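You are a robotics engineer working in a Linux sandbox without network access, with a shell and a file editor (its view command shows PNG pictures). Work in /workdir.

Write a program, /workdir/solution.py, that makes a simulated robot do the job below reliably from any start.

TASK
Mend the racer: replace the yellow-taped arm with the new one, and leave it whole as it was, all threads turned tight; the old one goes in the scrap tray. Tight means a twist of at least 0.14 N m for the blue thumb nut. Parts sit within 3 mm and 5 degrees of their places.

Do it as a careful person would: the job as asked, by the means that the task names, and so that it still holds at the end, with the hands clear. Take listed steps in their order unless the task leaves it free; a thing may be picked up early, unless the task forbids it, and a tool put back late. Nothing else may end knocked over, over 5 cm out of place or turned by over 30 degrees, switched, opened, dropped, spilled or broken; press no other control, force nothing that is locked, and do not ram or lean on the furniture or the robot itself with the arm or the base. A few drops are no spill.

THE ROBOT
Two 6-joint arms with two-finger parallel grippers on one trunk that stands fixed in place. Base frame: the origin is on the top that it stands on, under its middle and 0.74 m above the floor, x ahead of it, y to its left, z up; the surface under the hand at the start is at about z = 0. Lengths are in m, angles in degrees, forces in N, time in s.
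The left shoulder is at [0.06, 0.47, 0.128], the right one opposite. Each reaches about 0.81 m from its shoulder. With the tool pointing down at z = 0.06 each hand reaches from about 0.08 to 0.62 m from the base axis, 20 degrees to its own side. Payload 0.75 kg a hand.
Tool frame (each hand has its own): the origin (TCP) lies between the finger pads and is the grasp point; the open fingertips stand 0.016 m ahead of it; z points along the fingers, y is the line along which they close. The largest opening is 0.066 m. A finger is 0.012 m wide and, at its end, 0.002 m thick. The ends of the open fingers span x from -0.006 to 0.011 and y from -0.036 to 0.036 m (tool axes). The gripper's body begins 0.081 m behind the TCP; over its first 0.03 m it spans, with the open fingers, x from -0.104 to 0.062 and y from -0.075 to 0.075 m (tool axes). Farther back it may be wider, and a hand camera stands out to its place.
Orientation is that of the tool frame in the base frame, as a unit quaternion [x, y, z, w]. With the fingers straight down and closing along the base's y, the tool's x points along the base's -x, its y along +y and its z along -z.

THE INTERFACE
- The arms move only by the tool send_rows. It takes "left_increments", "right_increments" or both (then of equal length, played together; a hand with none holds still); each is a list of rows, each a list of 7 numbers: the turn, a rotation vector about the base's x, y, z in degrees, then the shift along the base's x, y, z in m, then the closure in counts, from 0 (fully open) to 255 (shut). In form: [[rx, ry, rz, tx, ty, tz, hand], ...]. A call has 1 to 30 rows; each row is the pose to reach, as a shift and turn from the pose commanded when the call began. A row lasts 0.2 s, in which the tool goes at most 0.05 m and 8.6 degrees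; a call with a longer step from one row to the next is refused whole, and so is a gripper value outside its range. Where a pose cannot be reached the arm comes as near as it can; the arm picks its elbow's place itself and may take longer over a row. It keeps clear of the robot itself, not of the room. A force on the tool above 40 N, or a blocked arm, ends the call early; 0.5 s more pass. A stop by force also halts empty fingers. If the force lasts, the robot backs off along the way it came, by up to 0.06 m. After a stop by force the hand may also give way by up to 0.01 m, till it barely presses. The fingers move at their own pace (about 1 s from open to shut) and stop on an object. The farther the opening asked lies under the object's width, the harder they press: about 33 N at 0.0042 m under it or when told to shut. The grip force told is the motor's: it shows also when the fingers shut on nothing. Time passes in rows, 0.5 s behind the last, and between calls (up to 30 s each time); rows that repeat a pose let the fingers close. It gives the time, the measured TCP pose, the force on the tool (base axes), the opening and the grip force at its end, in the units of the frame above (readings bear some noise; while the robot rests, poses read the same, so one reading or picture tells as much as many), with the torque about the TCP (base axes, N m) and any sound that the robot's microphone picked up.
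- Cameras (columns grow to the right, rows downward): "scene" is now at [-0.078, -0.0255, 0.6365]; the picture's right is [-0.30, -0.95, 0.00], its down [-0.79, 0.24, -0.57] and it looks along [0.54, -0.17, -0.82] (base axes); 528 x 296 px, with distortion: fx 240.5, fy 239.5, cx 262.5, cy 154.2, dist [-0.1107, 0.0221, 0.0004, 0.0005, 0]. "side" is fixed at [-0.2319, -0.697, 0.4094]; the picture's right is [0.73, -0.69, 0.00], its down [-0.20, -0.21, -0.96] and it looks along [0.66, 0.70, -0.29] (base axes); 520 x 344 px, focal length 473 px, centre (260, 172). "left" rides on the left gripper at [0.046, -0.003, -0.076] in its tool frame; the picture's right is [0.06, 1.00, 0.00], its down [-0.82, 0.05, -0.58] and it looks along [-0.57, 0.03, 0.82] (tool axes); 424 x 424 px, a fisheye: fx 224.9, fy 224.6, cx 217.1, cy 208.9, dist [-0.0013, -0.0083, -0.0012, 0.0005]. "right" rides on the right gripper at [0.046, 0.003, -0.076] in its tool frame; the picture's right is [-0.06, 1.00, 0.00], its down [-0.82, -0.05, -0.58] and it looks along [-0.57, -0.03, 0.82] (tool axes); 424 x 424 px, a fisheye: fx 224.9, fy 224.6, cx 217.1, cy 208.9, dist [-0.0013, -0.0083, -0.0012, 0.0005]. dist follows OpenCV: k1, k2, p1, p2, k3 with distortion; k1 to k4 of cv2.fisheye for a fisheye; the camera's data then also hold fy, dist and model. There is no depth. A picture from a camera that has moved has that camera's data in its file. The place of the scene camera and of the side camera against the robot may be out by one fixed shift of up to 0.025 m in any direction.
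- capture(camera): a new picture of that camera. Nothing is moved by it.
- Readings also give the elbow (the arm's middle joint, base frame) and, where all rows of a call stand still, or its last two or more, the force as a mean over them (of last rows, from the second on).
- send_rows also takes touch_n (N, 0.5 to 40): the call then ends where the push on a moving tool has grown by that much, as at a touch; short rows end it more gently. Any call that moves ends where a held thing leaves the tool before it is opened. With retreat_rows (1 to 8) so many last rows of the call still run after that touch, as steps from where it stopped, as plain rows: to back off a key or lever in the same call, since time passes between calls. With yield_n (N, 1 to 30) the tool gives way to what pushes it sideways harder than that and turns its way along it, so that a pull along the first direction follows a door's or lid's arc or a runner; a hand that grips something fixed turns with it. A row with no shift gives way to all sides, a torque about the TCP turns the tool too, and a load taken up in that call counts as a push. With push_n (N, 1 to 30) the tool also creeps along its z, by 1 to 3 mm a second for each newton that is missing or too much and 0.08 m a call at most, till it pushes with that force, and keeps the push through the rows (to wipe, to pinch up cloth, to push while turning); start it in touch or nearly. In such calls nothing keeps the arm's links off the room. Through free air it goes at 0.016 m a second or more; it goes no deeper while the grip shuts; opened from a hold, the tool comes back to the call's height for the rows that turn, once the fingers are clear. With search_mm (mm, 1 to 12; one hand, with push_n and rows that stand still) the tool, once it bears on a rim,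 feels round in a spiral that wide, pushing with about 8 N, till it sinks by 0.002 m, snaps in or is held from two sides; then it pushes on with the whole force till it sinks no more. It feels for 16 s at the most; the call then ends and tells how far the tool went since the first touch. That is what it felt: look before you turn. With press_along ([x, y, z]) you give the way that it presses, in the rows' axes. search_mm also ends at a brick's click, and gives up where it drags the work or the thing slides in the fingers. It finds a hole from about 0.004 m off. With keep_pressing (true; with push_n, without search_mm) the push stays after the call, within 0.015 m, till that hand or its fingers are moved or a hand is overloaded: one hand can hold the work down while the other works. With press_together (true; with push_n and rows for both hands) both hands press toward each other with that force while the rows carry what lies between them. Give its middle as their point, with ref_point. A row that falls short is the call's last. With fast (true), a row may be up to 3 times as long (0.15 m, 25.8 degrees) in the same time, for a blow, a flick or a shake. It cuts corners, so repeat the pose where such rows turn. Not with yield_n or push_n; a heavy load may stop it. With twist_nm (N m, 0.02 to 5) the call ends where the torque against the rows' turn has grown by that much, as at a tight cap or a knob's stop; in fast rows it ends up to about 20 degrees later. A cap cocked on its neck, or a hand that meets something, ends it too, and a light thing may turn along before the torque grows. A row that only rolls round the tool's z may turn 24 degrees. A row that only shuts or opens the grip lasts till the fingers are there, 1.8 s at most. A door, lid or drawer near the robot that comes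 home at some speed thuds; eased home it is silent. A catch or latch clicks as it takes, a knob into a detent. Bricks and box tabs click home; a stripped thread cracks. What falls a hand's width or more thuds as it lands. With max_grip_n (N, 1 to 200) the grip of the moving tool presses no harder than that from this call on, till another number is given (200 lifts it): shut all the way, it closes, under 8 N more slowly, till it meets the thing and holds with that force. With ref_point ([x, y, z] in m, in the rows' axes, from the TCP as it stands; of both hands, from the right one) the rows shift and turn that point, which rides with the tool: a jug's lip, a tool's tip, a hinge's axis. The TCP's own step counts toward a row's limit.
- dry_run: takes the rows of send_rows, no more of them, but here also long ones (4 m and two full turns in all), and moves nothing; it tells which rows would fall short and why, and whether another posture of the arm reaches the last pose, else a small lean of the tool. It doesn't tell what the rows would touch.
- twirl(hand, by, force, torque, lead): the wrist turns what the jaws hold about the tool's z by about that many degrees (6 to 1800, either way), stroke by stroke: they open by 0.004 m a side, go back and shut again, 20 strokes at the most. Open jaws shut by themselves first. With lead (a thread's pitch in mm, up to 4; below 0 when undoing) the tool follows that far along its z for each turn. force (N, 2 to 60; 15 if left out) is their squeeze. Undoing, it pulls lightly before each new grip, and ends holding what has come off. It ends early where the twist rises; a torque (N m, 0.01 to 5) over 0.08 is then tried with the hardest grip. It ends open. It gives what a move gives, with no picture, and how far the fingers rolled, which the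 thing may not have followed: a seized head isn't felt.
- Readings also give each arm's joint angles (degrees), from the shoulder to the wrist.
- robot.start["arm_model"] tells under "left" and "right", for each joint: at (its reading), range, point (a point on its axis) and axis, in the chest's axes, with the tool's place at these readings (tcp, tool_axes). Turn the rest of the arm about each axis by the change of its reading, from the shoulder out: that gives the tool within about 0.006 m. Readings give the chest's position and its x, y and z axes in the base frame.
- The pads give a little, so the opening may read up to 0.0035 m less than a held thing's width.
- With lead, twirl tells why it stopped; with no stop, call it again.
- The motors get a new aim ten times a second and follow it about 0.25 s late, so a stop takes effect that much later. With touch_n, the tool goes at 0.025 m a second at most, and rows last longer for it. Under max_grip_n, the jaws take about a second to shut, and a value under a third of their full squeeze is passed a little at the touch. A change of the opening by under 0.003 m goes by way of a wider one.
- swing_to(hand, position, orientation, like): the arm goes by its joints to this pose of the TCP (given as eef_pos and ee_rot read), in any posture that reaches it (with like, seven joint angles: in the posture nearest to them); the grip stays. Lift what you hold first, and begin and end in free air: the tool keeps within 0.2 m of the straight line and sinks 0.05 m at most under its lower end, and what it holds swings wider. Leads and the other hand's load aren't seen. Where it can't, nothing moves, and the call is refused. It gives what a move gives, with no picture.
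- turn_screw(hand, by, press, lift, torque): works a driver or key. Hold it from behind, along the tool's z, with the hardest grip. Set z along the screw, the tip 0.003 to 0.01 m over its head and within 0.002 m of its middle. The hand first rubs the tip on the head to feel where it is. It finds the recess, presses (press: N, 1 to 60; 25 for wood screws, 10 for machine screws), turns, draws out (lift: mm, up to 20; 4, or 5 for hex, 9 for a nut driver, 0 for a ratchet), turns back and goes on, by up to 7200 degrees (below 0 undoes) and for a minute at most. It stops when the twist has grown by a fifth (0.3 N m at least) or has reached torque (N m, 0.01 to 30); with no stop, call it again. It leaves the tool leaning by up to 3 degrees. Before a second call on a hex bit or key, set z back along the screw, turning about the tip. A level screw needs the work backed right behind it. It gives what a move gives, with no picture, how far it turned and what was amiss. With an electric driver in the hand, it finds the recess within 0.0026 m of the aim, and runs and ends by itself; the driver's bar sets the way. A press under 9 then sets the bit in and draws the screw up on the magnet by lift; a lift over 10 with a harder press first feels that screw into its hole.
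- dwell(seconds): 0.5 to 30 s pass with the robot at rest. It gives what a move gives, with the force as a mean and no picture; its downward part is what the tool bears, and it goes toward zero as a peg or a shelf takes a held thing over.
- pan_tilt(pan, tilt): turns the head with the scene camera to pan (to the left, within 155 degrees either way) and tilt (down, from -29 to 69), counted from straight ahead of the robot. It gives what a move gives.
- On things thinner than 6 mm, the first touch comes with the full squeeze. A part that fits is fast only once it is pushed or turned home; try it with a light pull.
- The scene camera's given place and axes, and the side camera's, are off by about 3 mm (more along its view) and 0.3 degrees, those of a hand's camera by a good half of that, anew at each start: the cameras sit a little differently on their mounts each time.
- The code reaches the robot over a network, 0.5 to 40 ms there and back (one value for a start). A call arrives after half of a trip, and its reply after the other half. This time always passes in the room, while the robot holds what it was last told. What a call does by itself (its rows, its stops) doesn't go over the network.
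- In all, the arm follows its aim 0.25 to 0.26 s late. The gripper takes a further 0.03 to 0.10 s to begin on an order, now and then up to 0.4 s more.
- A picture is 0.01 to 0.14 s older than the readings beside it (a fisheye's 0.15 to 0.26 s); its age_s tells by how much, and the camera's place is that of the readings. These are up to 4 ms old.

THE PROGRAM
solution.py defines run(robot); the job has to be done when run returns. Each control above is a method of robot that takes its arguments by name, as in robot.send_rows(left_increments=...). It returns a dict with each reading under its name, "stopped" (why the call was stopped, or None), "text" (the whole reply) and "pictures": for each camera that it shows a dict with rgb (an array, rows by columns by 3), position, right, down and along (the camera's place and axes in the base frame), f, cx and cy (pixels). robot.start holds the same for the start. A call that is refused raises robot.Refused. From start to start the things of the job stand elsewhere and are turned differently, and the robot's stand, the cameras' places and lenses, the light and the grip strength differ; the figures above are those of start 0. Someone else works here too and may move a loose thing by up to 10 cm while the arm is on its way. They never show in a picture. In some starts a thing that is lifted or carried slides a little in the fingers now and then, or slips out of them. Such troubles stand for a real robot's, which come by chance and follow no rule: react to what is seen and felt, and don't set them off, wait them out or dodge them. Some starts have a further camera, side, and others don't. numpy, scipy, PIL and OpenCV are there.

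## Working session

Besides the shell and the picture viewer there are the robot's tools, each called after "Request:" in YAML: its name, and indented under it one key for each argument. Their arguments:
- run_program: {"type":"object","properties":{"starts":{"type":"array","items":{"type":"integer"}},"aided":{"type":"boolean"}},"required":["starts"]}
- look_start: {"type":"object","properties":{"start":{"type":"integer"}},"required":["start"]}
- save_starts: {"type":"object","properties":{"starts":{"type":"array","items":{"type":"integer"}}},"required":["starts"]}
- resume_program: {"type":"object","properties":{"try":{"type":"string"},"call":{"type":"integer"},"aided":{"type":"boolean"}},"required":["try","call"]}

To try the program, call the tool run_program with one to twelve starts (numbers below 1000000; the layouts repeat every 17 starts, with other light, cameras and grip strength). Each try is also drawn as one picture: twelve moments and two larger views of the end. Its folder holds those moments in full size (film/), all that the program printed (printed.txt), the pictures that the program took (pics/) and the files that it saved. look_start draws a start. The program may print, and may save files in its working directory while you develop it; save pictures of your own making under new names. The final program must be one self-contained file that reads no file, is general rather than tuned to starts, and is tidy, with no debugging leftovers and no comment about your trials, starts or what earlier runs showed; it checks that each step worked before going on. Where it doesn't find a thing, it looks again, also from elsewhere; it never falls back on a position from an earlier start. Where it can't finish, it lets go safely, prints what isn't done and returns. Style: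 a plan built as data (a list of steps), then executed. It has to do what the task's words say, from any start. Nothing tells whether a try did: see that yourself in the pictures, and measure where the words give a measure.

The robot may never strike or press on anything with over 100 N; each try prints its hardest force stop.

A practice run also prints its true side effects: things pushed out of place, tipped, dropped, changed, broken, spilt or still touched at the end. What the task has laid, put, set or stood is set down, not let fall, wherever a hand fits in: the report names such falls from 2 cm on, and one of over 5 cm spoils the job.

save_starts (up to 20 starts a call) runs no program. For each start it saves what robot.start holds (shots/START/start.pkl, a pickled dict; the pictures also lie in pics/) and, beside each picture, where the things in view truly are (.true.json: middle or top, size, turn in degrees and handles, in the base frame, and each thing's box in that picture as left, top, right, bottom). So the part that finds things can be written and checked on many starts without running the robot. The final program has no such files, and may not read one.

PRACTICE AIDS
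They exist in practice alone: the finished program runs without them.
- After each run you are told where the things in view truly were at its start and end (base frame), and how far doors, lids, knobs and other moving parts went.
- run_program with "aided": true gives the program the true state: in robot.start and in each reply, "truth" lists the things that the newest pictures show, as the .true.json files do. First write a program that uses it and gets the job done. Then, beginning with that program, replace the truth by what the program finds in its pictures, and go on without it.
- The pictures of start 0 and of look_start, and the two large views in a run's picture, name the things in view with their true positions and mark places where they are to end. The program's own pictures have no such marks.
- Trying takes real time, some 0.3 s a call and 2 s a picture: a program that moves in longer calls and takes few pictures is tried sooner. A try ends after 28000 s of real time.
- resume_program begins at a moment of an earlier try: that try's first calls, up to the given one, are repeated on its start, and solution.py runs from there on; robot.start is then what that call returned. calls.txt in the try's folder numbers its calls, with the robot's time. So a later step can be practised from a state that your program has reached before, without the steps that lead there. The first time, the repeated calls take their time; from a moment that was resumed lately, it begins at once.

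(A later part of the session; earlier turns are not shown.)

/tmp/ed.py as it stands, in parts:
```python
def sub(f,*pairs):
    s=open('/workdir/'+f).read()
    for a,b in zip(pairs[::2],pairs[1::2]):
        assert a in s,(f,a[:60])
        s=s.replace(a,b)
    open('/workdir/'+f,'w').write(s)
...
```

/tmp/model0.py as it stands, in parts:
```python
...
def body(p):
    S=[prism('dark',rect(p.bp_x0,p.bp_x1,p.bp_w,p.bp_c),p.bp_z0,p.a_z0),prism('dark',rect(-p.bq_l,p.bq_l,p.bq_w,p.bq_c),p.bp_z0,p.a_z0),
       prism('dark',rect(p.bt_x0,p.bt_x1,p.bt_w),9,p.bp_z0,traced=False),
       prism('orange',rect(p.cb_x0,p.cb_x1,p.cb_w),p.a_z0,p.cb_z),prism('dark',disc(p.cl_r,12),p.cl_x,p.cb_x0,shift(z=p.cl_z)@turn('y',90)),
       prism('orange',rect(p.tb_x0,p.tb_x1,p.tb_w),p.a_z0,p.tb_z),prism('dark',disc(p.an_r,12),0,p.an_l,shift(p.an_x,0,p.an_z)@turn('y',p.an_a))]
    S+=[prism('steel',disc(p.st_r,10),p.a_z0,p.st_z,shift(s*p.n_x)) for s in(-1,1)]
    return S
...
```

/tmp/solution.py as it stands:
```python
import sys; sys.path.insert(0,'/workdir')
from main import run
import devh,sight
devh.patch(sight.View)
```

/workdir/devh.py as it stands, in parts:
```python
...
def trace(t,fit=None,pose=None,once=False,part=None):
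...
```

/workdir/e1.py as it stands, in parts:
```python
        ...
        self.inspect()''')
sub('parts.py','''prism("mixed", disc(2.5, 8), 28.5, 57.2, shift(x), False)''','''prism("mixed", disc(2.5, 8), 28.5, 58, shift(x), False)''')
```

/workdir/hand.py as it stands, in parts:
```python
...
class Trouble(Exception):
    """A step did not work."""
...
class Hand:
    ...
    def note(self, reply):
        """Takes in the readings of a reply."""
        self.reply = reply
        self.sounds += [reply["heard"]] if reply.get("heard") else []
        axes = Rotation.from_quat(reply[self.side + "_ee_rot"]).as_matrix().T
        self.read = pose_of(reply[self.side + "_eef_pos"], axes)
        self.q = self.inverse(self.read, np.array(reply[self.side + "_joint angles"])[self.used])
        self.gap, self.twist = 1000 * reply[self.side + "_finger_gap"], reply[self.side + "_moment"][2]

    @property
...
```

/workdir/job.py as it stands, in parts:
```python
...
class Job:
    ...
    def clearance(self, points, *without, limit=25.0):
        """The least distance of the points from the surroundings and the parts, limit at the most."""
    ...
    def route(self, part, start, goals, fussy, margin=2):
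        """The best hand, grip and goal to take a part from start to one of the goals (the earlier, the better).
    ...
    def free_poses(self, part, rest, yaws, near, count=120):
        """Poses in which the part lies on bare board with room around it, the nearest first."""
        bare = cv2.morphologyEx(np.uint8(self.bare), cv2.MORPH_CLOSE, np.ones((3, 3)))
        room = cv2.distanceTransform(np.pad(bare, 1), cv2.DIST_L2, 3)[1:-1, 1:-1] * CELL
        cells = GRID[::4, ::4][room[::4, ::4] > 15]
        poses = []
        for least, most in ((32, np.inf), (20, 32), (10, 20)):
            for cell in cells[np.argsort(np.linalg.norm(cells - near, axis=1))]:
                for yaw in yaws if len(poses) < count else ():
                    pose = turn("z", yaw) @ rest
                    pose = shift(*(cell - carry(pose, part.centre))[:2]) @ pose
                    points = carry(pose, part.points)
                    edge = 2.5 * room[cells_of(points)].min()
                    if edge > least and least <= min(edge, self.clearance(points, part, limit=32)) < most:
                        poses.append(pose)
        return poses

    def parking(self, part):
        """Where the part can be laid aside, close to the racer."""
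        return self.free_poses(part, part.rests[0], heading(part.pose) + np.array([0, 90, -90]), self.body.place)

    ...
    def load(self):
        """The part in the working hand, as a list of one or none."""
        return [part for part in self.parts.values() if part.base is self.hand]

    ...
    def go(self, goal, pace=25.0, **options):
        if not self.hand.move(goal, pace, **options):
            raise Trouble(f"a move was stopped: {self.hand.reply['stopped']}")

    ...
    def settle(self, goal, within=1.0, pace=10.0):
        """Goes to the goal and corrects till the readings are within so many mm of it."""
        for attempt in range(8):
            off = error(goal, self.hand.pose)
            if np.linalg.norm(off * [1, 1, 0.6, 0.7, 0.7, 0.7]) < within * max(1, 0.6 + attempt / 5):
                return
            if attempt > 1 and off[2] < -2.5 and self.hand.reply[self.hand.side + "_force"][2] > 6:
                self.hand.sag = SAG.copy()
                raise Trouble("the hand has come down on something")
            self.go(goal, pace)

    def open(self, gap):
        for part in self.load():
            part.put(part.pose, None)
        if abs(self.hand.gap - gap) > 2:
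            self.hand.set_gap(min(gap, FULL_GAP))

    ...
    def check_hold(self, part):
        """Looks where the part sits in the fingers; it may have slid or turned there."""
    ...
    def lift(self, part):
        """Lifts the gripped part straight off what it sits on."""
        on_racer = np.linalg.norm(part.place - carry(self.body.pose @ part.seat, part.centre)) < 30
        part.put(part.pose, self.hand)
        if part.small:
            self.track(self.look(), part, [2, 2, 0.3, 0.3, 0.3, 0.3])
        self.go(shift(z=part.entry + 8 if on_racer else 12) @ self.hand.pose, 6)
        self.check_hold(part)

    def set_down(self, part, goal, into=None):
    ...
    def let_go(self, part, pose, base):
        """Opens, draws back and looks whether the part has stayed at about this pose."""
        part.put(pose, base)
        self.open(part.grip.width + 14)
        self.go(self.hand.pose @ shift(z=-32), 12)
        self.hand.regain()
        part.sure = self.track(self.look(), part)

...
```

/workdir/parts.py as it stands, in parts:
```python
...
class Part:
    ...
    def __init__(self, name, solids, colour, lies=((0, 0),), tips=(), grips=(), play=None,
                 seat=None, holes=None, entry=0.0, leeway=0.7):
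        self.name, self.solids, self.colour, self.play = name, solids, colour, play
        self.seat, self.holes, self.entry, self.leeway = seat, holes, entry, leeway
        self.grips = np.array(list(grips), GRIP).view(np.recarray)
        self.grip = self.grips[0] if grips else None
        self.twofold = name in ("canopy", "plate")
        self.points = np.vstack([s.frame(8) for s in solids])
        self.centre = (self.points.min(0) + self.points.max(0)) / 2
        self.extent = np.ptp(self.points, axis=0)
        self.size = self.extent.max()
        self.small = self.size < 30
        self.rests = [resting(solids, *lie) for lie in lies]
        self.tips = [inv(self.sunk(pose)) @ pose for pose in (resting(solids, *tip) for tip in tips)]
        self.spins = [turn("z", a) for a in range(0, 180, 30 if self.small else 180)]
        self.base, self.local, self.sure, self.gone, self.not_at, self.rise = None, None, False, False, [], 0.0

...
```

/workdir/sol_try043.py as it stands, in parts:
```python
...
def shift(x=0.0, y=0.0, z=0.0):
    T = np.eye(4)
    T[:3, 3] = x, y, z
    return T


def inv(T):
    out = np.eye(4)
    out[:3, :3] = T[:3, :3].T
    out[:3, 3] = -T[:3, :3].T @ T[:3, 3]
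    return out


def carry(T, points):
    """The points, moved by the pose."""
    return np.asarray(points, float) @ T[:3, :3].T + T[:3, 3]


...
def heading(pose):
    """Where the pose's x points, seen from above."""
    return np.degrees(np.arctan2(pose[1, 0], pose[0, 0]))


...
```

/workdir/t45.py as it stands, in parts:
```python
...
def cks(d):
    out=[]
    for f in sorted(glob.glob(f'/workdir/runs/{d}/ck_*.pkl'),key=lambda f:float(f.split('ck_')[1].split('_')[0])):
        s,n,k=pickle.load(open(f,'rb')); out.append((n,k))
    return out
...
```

```bash
cd /workdir && python3 - <<'E'
from ed import sub
sub('job.py','''        self.go(shift(z=part.entry + 8 if on_racer else 12) @ self.hand.pose, 6)
        self.check_hold(part)
''','''        start = self.hand.pose
        for pace in (6, 25, 25, 25):
            self.hand.sounds.clear()
            self.go(shift(z=part.entry + 8 if on_racer else 12) @ start, pace)
            trace(f"lift {self.hand.push} {self.hand.sounds}")  # DEV
            if not (on_racer and part.snaps and "pop" not in self.hand.sounds and self.hand.push < -2.5):
                return self.check_hold(part)
            self.go(shift(z=-1) @ start, 3, learn=False)
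        self.let_go(part, self.body.pose @ part.seat, self.body)
        raise Trouble(f"the {part.name} does not come off")
''','''        """Lifts the gripped part straight off what it sits on."""
''','''        """Lifts the gripped part straight up. If the racer's weight comes along, sets it back and pulls sharply."""
''','''self.hand.reply[self.hand.side + "_force"][2] > 6''','''self.hand.push > 6''',
'''        """Poses in which the part lies on bare board with room around it, the nearest first."""
''','''        """Poses in which the part lies on bare board with room around and above it, the nearest first."""
''','''                    if edge > least and least <= min(edge, self.clearance(points, part, limit=32)) < most:
''','''                    shaft = np.vstack([points + (0, 0, height) for height in (0, 20, 40)])
                    if edge > least and least <= min(edge, self.clearance(shaft, part, limit=32)) < most:
''')
sub('hand.py','''        self.gap, self.twist = 1000 * reply[self.side + "_finger_gap"], reply[self.side + "_moment"][2]
''','''        self.gap = 1000 * reply[self.side + "_finger_gap"]
        self.push, self.twist = reply[self.side + "_force"][2], reply[self.side + "_moment"][2]
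''')
sub('parts.py','''        self.twofold = name in ("canopy", "plate")
''','''        self.twofold, self.snaps = name in ("canopy", "plate"), name == "canopy"
''')
E
cat > t50.py <<'E'
from t45 import *
def ck3(d,k):
    f=sorted(glob.glob(f'/workdir/runs/{d}/ck_*.pkl'),key=lambda f:float(f.split('ck_')[1].split('_')[0]))[k]
    return pickle.loads(pickle.load(open(f,'rb'))[0])
for d in sorted(glob.glob('runs/044_*')):
    d=d[5:]
    if '4020' in d: continue
    for k,n in ((3,'canopy'),(6,'plate')):
        j=ck3(d,k); P=j.parts[n]; t=time.time(); G=j.parking(P); t1=time.time()-t
        w=j.route(P,P.pose,G,False); i=[np.allclose(g,w[2]) for g in G].index(True)
        print(d,n,len(G),i,w[0].side,w[1].cost,carry(inv(j.body.pose)@w[2],P.centre),round(heading(w[2])),round(j.clearance(np.vstack([carry(shift(z=h)@w[2],P.points) for h in (0,20,40)]),P,limit=40)),round(t1,1),round(time.time()-t,1))
E
python3 t50.py; printf -- '-1:5\n-1:5\n' > inject.txt; python3 build.py dev
```

```text
044_start2014 canopy 120 4 right 0.0 [ -30.01 -151.68   22.57] 0 33 0.9 0.9
044_start2014 plate 73 2 right 0.0 [ -27.05 -226.38   16.22] 0 36 1.3 1.4
044_start3007 canopy 121 0 right 0.0 [-55.27 143.44  22.21] 0 28 1.2 1.2
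044_start3007 plate 35 8 right 0.0 [ -78.14 -135.79   16.09] 0 12 1.1 1.1
044_start3010 canopy 120 0 right 0.0 [ -45.93 -159.61   22.58] 1 33 0.8 0.8
044_start3010 plate 54 2 right 0.0 [ -28.23 -239.51   17.17] 1 36 0.6 0.7
044_start3013 canopy 121 4 right 0.0 [ -49.48 -153.69   22.98] 0 40 0.7 0.8
044_start3013 plate 90 64 right 11.25 [-67.96 126.66  16.26] 0 16 1.1 1.2
044_start4025 canopy 114 3 right 0.0 [-66.72 151.51  22.26] -1 40 1.1 1.1
044_start4025 plate 12 6 right 11.25 [-67.26 212.42  16.16] -1 16 1.1 1.1
```

```bash
cd /workdir && cat inject.txt && cat build.py && cat head.txt && wc -l *.py | tail -1 && wc -l geo.py sight.py parts.py hand.py job.py main.py
```

```text
-1:5
-1:5
"""build.py [dev]: writes solution.py"""
import sys,re
dev='dev' in sys.argv
if dev:
    open('/workdir/solution.py','w').write("import sys; sys.path.insert(0,'/workdir')\nfrom main import run\nimport devh,sight\ndevh.patch(sight.View)\n"); sys.exit()
out=[open('/workdir/head.txt').read().rstrip('\n')+'\n\n']
for m in ('geo','sight','parts','hand','job','main'):
    L=[l for l in open(f'/workdir/{m}.py').read().split('\n') if not l.rstrip().endswith('# DEV') and not re.match(r'from (geo|sight|parts|hand|job) import',l)]
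    out.append('\n'.join(L).strip('\n')+'\n\n\n')
s=re.sub(r'\n{4,}','\n\n\n',''.join(out)).rstrip('\n')+'\n'
open('/workdir/solution.py','w').write(s)
"""Mends the racer: the taped arm goes into the scrap tray and the new arm takes its place.

PLAN, at the end of this file, lists the steps. Each one checks that it has worked, and is tried again if not.

Every part is modelled as a few convex solids. Its pose is found by fitting their outlines to the pictures of the hand
cameras. The racer also serves as the target on which an arm learns the offsets of its joints.

Lengths are in mm and angles in degrees; poses are 4 x 4 matrices. The racer's parts are modelled in the racer's own
frame (origin on the bench under its middle, x toward its tail), its arms along x.
"""
 10380 total
  186 geo.py
  237 sight.py
  216 parts.py
  218 hand.py
  976 job.py
   60 main.py
 1893 total
```

```bash
cd /workdir && cat main.py && grep -n "def lift" -A70 job.py
```

```text
from job import *

# ---- The plan: what each step does, how, and to which part ----

PLAN = [
    ("find the racer and its taped arm", Job.find_racer, "body"),
    ("find the scrap tray", Job.seek, "tray"),
    ("find the new arm", Job.seek, "new arm"),
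    ("look for the block on the board", Job.note_block, "block"),
    ("take off the canopy", Job.park, "canopy"),
    ("take off the front nut", Job.unscrew, "front nut"),
    ("take off the rear nut", Job.unscrew, "rear nut"),
    ("take off the clamp plate", Job.park, "plate"),
    ("lay the taped arm in the scrap tray", Job.scrap, "old arm"),
    ("put in the new arm", Job.mount, "new arm"),
    *[(f"see that {arm} sits on its pins", Job.mount, arm) for arm in ("arm 1", "arm 2", "arm 3")],
    ("put on the clamp plate", Job.mount, "plate"),
    ("set the front nut on its stud", Job.start_nut, "front nut"),
    ("run the front nut on loosely", Job.run_on, "front nut"),
    ("set the rear nut on its stud", Job.start_nut, "rear nut"),
    ("run the rear nut on loosely", Job.run_on, "rear nut"),
    ("see that the clamp plate lies flat", Job.check_seat, "plate"),
    *[(f"set {arm} straight", Job.straighten, arm) for arm in ("new arm", "arm 1", "arm 2", "arm 3")],
    ("run the rear nut down", Job.run_down, "rear nut"),
    ("run the front nut down", Job.run_down, "front nut"),
    ("turn the front nut tight", Job.tighten, "front nut"),
    ("turn the rear nut tight", Job.tighten, "rear nut"),
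    ("see that the clamp plate still sits right", Job.check_seat, "plate"),
    ("put on the canopy", Job.snap_on, "canopy"),
    ("take the hand away", Job.withdraw, "body"),
]
TRIES = 8


def carry_out(robot, job, words, action, name):
    """Does one step, and tries it again after a trouble. Tells whether it was done."""
    for _ in range(TRIES):
        try:
            action(job, job.parts[name])
            return True
        except (Trouble, robot.Refused, np.linalg.LinAlgError) as trouble:
            reason = str(trouble)
            trace(f"TROUBLE {words}: {trouble}")  # DEV
        with contextlib.suppress(Trouble, robot.Refused):
            job.recover()
    print(f"Could not {words}: {reason}.")
    return False


@devh.guard  # DEV
def run(robot):
    job = Job(robot)
    devh.JOB[0] = job  # DEV
    for number, entry in enumerate(PLAN):
        if not carry_out(robot, job, *entry):
            carry_out(robot, job, *PLAN[-1])
            print("Not done:", "; ".join(words for words, _, _ in PLAN[number:-1]))
            return
        devh.checkpoint(job, entry[0], number + 1)  # DEV
    print("The racer is mended.")
565:    def lift(self, part):
566-        """Lifts the gripped part straight up. If the racer's weight comes along, sets it back and pulls sharply."""
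567-        on_racer = np.linalg.norm(part.place - carry(self.body.pose @ part.seat, part.centre)) < 30
568-        part.put(part.pose, self.hand)
569-        if part.small:
570-            self.track(self.look(), part, [2, 2, 0.3, 0.3, 0.3, 0.3])
571-        start = self.hand.pose
572-        for pace in (6, 25, 25, 25):
573-            self.hand.sounds.clear()
574-            self.go(shift(z=part.entry + 8 if on_racer else 12) @ start, pace)
575-            trace(f"lift {self.hand.push} {self.hand.sounds}")  # DEV
576-            if not (on_racer and part.snaps and "pop" not in self.hand.sounds and self.hand.push < -2.5):
577-                return self.check_hold(part)
578-            self.go(shift(z=-1) @ start, 3, learn=False)
579-        self.let_go(part, self.body.pose @ part.seat, self.body)
580-        raise Trouble(f"the {part.name} does not come off")
581-
582-    def set_down(self, part, goal, into=None):
583-        """Lowers the held part onto the board, or into the tray if that is still where it was seen."""
584-        self.travel(shift(z=35) @ goal @ inv(part.local))
585-        view = self.check_hold(part)
586-        if into:
587-            before = into.pose
588-            into.sure = self.track(view, into, [4, 4, 1, 0.5, 0.5, 4])
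589-            if not into.sure:
590-                raise Trouble(f"the {into.name} is not where it was")
591-            goal = shift(*(into.pose - before)[:2, 3]) @ goal
592-        self.settle(shift(z=9) @ goal @ inv(part.local), 2)
593-        self.go(shift(z=-2) @ goal @ inv(part.local), 5, learn=False)
594-        pose = part.pose
595-        if part.tips and 30 < tilt(goal) < 85:
596-            self.lay_flat(part, goal)
597-            pose = part.sunk(pose)
598-        if tilt(pose) < 25:
599-            pose = turn("z", heading(pose)) @ part.rests[0]
600-            pose = shift(*(part.place - carry(pose, part.centre))) @ pose
601-        self.let_go(part, shift(z=part.lowest(goal) - part.lowest(pose)) @ pose, None)
602-
603-    def lay_flat(self, part, goal):
604-        """Lowers a long part that stands on its end, so that the board turns it between the pads."""
605-        tool, centre = goal @ inv(part.local), carry(goal, part.grip.centre)
606-        if abs(tool[2, 1]) < 0.3:
607-            self.hand.set_gap(0, max_grip_n=GENTLE)
608-            for sunk, upright in ((0.35, 0), (0.6, 0.3), (0.85, 0.8)):
609-                way = carry(part.sunk(goal, sunk), part.grip.centre) - centre
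610-                self.go(shift(*way) @ righted(tool @ DOWN, centre, upright) @ DOWN, 6, learn=False)
611-
612-    def let_go(self, part, pose, base):
613-        """Opens, draws back and looks whether the part has stayed at about this pose."""
614-        part.put(pose, base)
615-        self.open(part.grip.width + 14)
616-        self.go(self.hand.pose @ shift(z=-32), 12)
617-        self.hand.regain()
618-        part.sure = self.track(self.look(), part)
619-
620-    def recover(self):
621-        """After a trouble: shuns the pose it came at, finds out whether the part is still held, and draws back."""
622-        hand = self.hand
623-        self.shunned += sorted(self.planned, key=lambda pose: apart(pose, hand.pose))[:1]
624-        for part in self.load():
625-            if not self.holds(part):
626-                part.put(part.pose, None)
627-                part.sure = False
628-        if not self.load() and hand.closure == 255:
629-            self.open(hand.gap + 10)
630-        if hand.pose[2, 3] < 100:
631-            self.go(self.raised(hand.pose, self.headroom() - hand.pose[2, 3] - 30), 8)
632-        hand.regain()
633-
634-    # Steps
635-
```

Request:
run_program:
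  starts: [4020]
  aided: true

```text
start 4020: the program ran to its end; ended at 119 s after 58 calls; force stops 0; side effects: none; picture: runs/045_start4020/film.png
truly, at the start (base frame, m): arm middle [0.377, -0.222, 0.038], turned -45.0 degrees; arm middle [0.377, -0.127, 0.038], turned 45.0 degrees; arm middle [0.283, -0.128, 0.038], turned 135.0 degrees; arm middle [0.467, -0.494, 0.016], turned -122.0 degrees; silver clamp plate middle [0.33, -0.175, 0.041], turned -90.0 degrees; orange canopy middle [0.33, -0.175, 0.051], turned -90.0 degrees; yellow-taped arm middle [0.283, -0.222, 0.038], turned -135.0 degrees; scrap top [0.42, 0.03, 0.013], turned -90.0 degrees; landing pad middle [0.366, 0.32, 0.001], its own corners [[0.208, 0.487, 0.001], [0.205, 0.16, 0.001], [0.535, 0.162, 0.001], [0.425, 0.343, 0.001]], 88% lying open; racer body middle [0.334, -0.175, 0.034], turned -90.0 degrees; green repair board middle [0.33, -0.175, 0.014], turned -90.0 degrees; brown wire reel middle [0.699, 0.385, 0.377], turned 90.0 degrees; racer leaflet middle [0.588, -0.165, 0.133], turned -89.0 degrees; orange wire reel middle [0.699, 0.305, 0.377], turned 90.0 degrees; grey wire reel middle [0.699, 0.215, 0.377], turned 90.0 degrees; scrap tray middle [0.42, 0.03, 0.023], turned -90.0 degrees
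truly, at the end (base frame, m): arm middle [0.377, -0.222, 0.038], turned -45.0 degrees; arm middle [0.377, -0.127, 0.038], turned 45.0 degrees; arm middle [0.282, -0.128, 0.038], turned 135.0 degrees; arm middle [0.467, -0.494, 0.016], turned -122.0 degrees; silver clamp plate middle [0.33, -0.175, 0.041], turned -90.0 degrees; blue thumb nut middle [0.286, -0.175, 0.044], turned -90.0 degrees; blue thumb nut middle [0.374, -0.175, 0.044], turned -90.0 degrees; orange canopy middle [0.3, -0.322, 0.023], turned -90.0 degrees; yellow-taped arm middle [0.283, -0.222, 0.038], turned -135.0 degrees; scrap top [0.42, 0.03, 0.013], turned -90.0 degrees; racer body middle [0.334, -0.175, 0.034], turned -90.0 degrees; green repair board middle [0.33, -0.175, 0.014], turned -90.0 degrees; landing pad middle [0.366, 0.32, 0.001], its own corners [[0.208, 0.487, 0.001], [0.205, 0.16, 0.001], [0.535, 0.162, 0.001], [0.425, 0.343, 0.001]], 88% lying open; racer leaflet middle [0.588, -0.165, 0.133], turned -89.0 degrees; scrap tray middle [0.42, 0.03, 0.023], turned -90.0 degrees
EXC SystemError('cut')
```

```bash
cd /workdir && grep -n "lift\|TROUBLE" runs/045_start4020/printed.txt | head; : > inject.txt && python3 build.py && python3 -c "import solution; print('ok', len(solution.PLAN))" && awk 'length>120' solution.py | wc -l && wc -l solution.py && grep -n "DEV\|devh\|trace(\|open(" solution.py | grep -v "self.open\|def open"; cp solution.py sol_try046.py; mkdir -p bak046 && cp geo.py sight.py parts.py hand.py job.py main.py head.txt bak046/
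```

```text
ok 30
0
1866 solution.py
```

```bash
cd /workdir && ls runs/045_start4020; tail -25 runs/045_start4020/printed.txt | cut -c1-200; grep -n "pop" runs/045_start4020/* 2>/dev/null | cut -c1-200 | head -5; python3 -m pyflakes solution.py 2>/dev/null | head
```

```text
calls.txt
ck_119.1_0.306_-0.323_0.066_0.229_0.400_0.252.pkl
ck_38.3_0.367_-0.206_0.135_0.229_0.400_0.252.pkl
ck_56.4_0.402_0.007_0.141_0.229_0.400_0.252.pkl
ck_76.1_0.462_-0.487_0.126_0.229_0.400_0.252.pkl
ck_81.2_0.393_-0.373_0.207_0.229_0.400_0.252.pkl
film
film.png
fits.pkl
log.pkl
pics
printed.txt
solution.py
trace.txt
EXC SystemError('cut')
runs/045_start4020/trace.txt:37:  47  100.9 ! send_rows ['heard: pop']
runs/045_start4020/trace.txt:38:  47  100.9 lift 0.3 ['pop']
```

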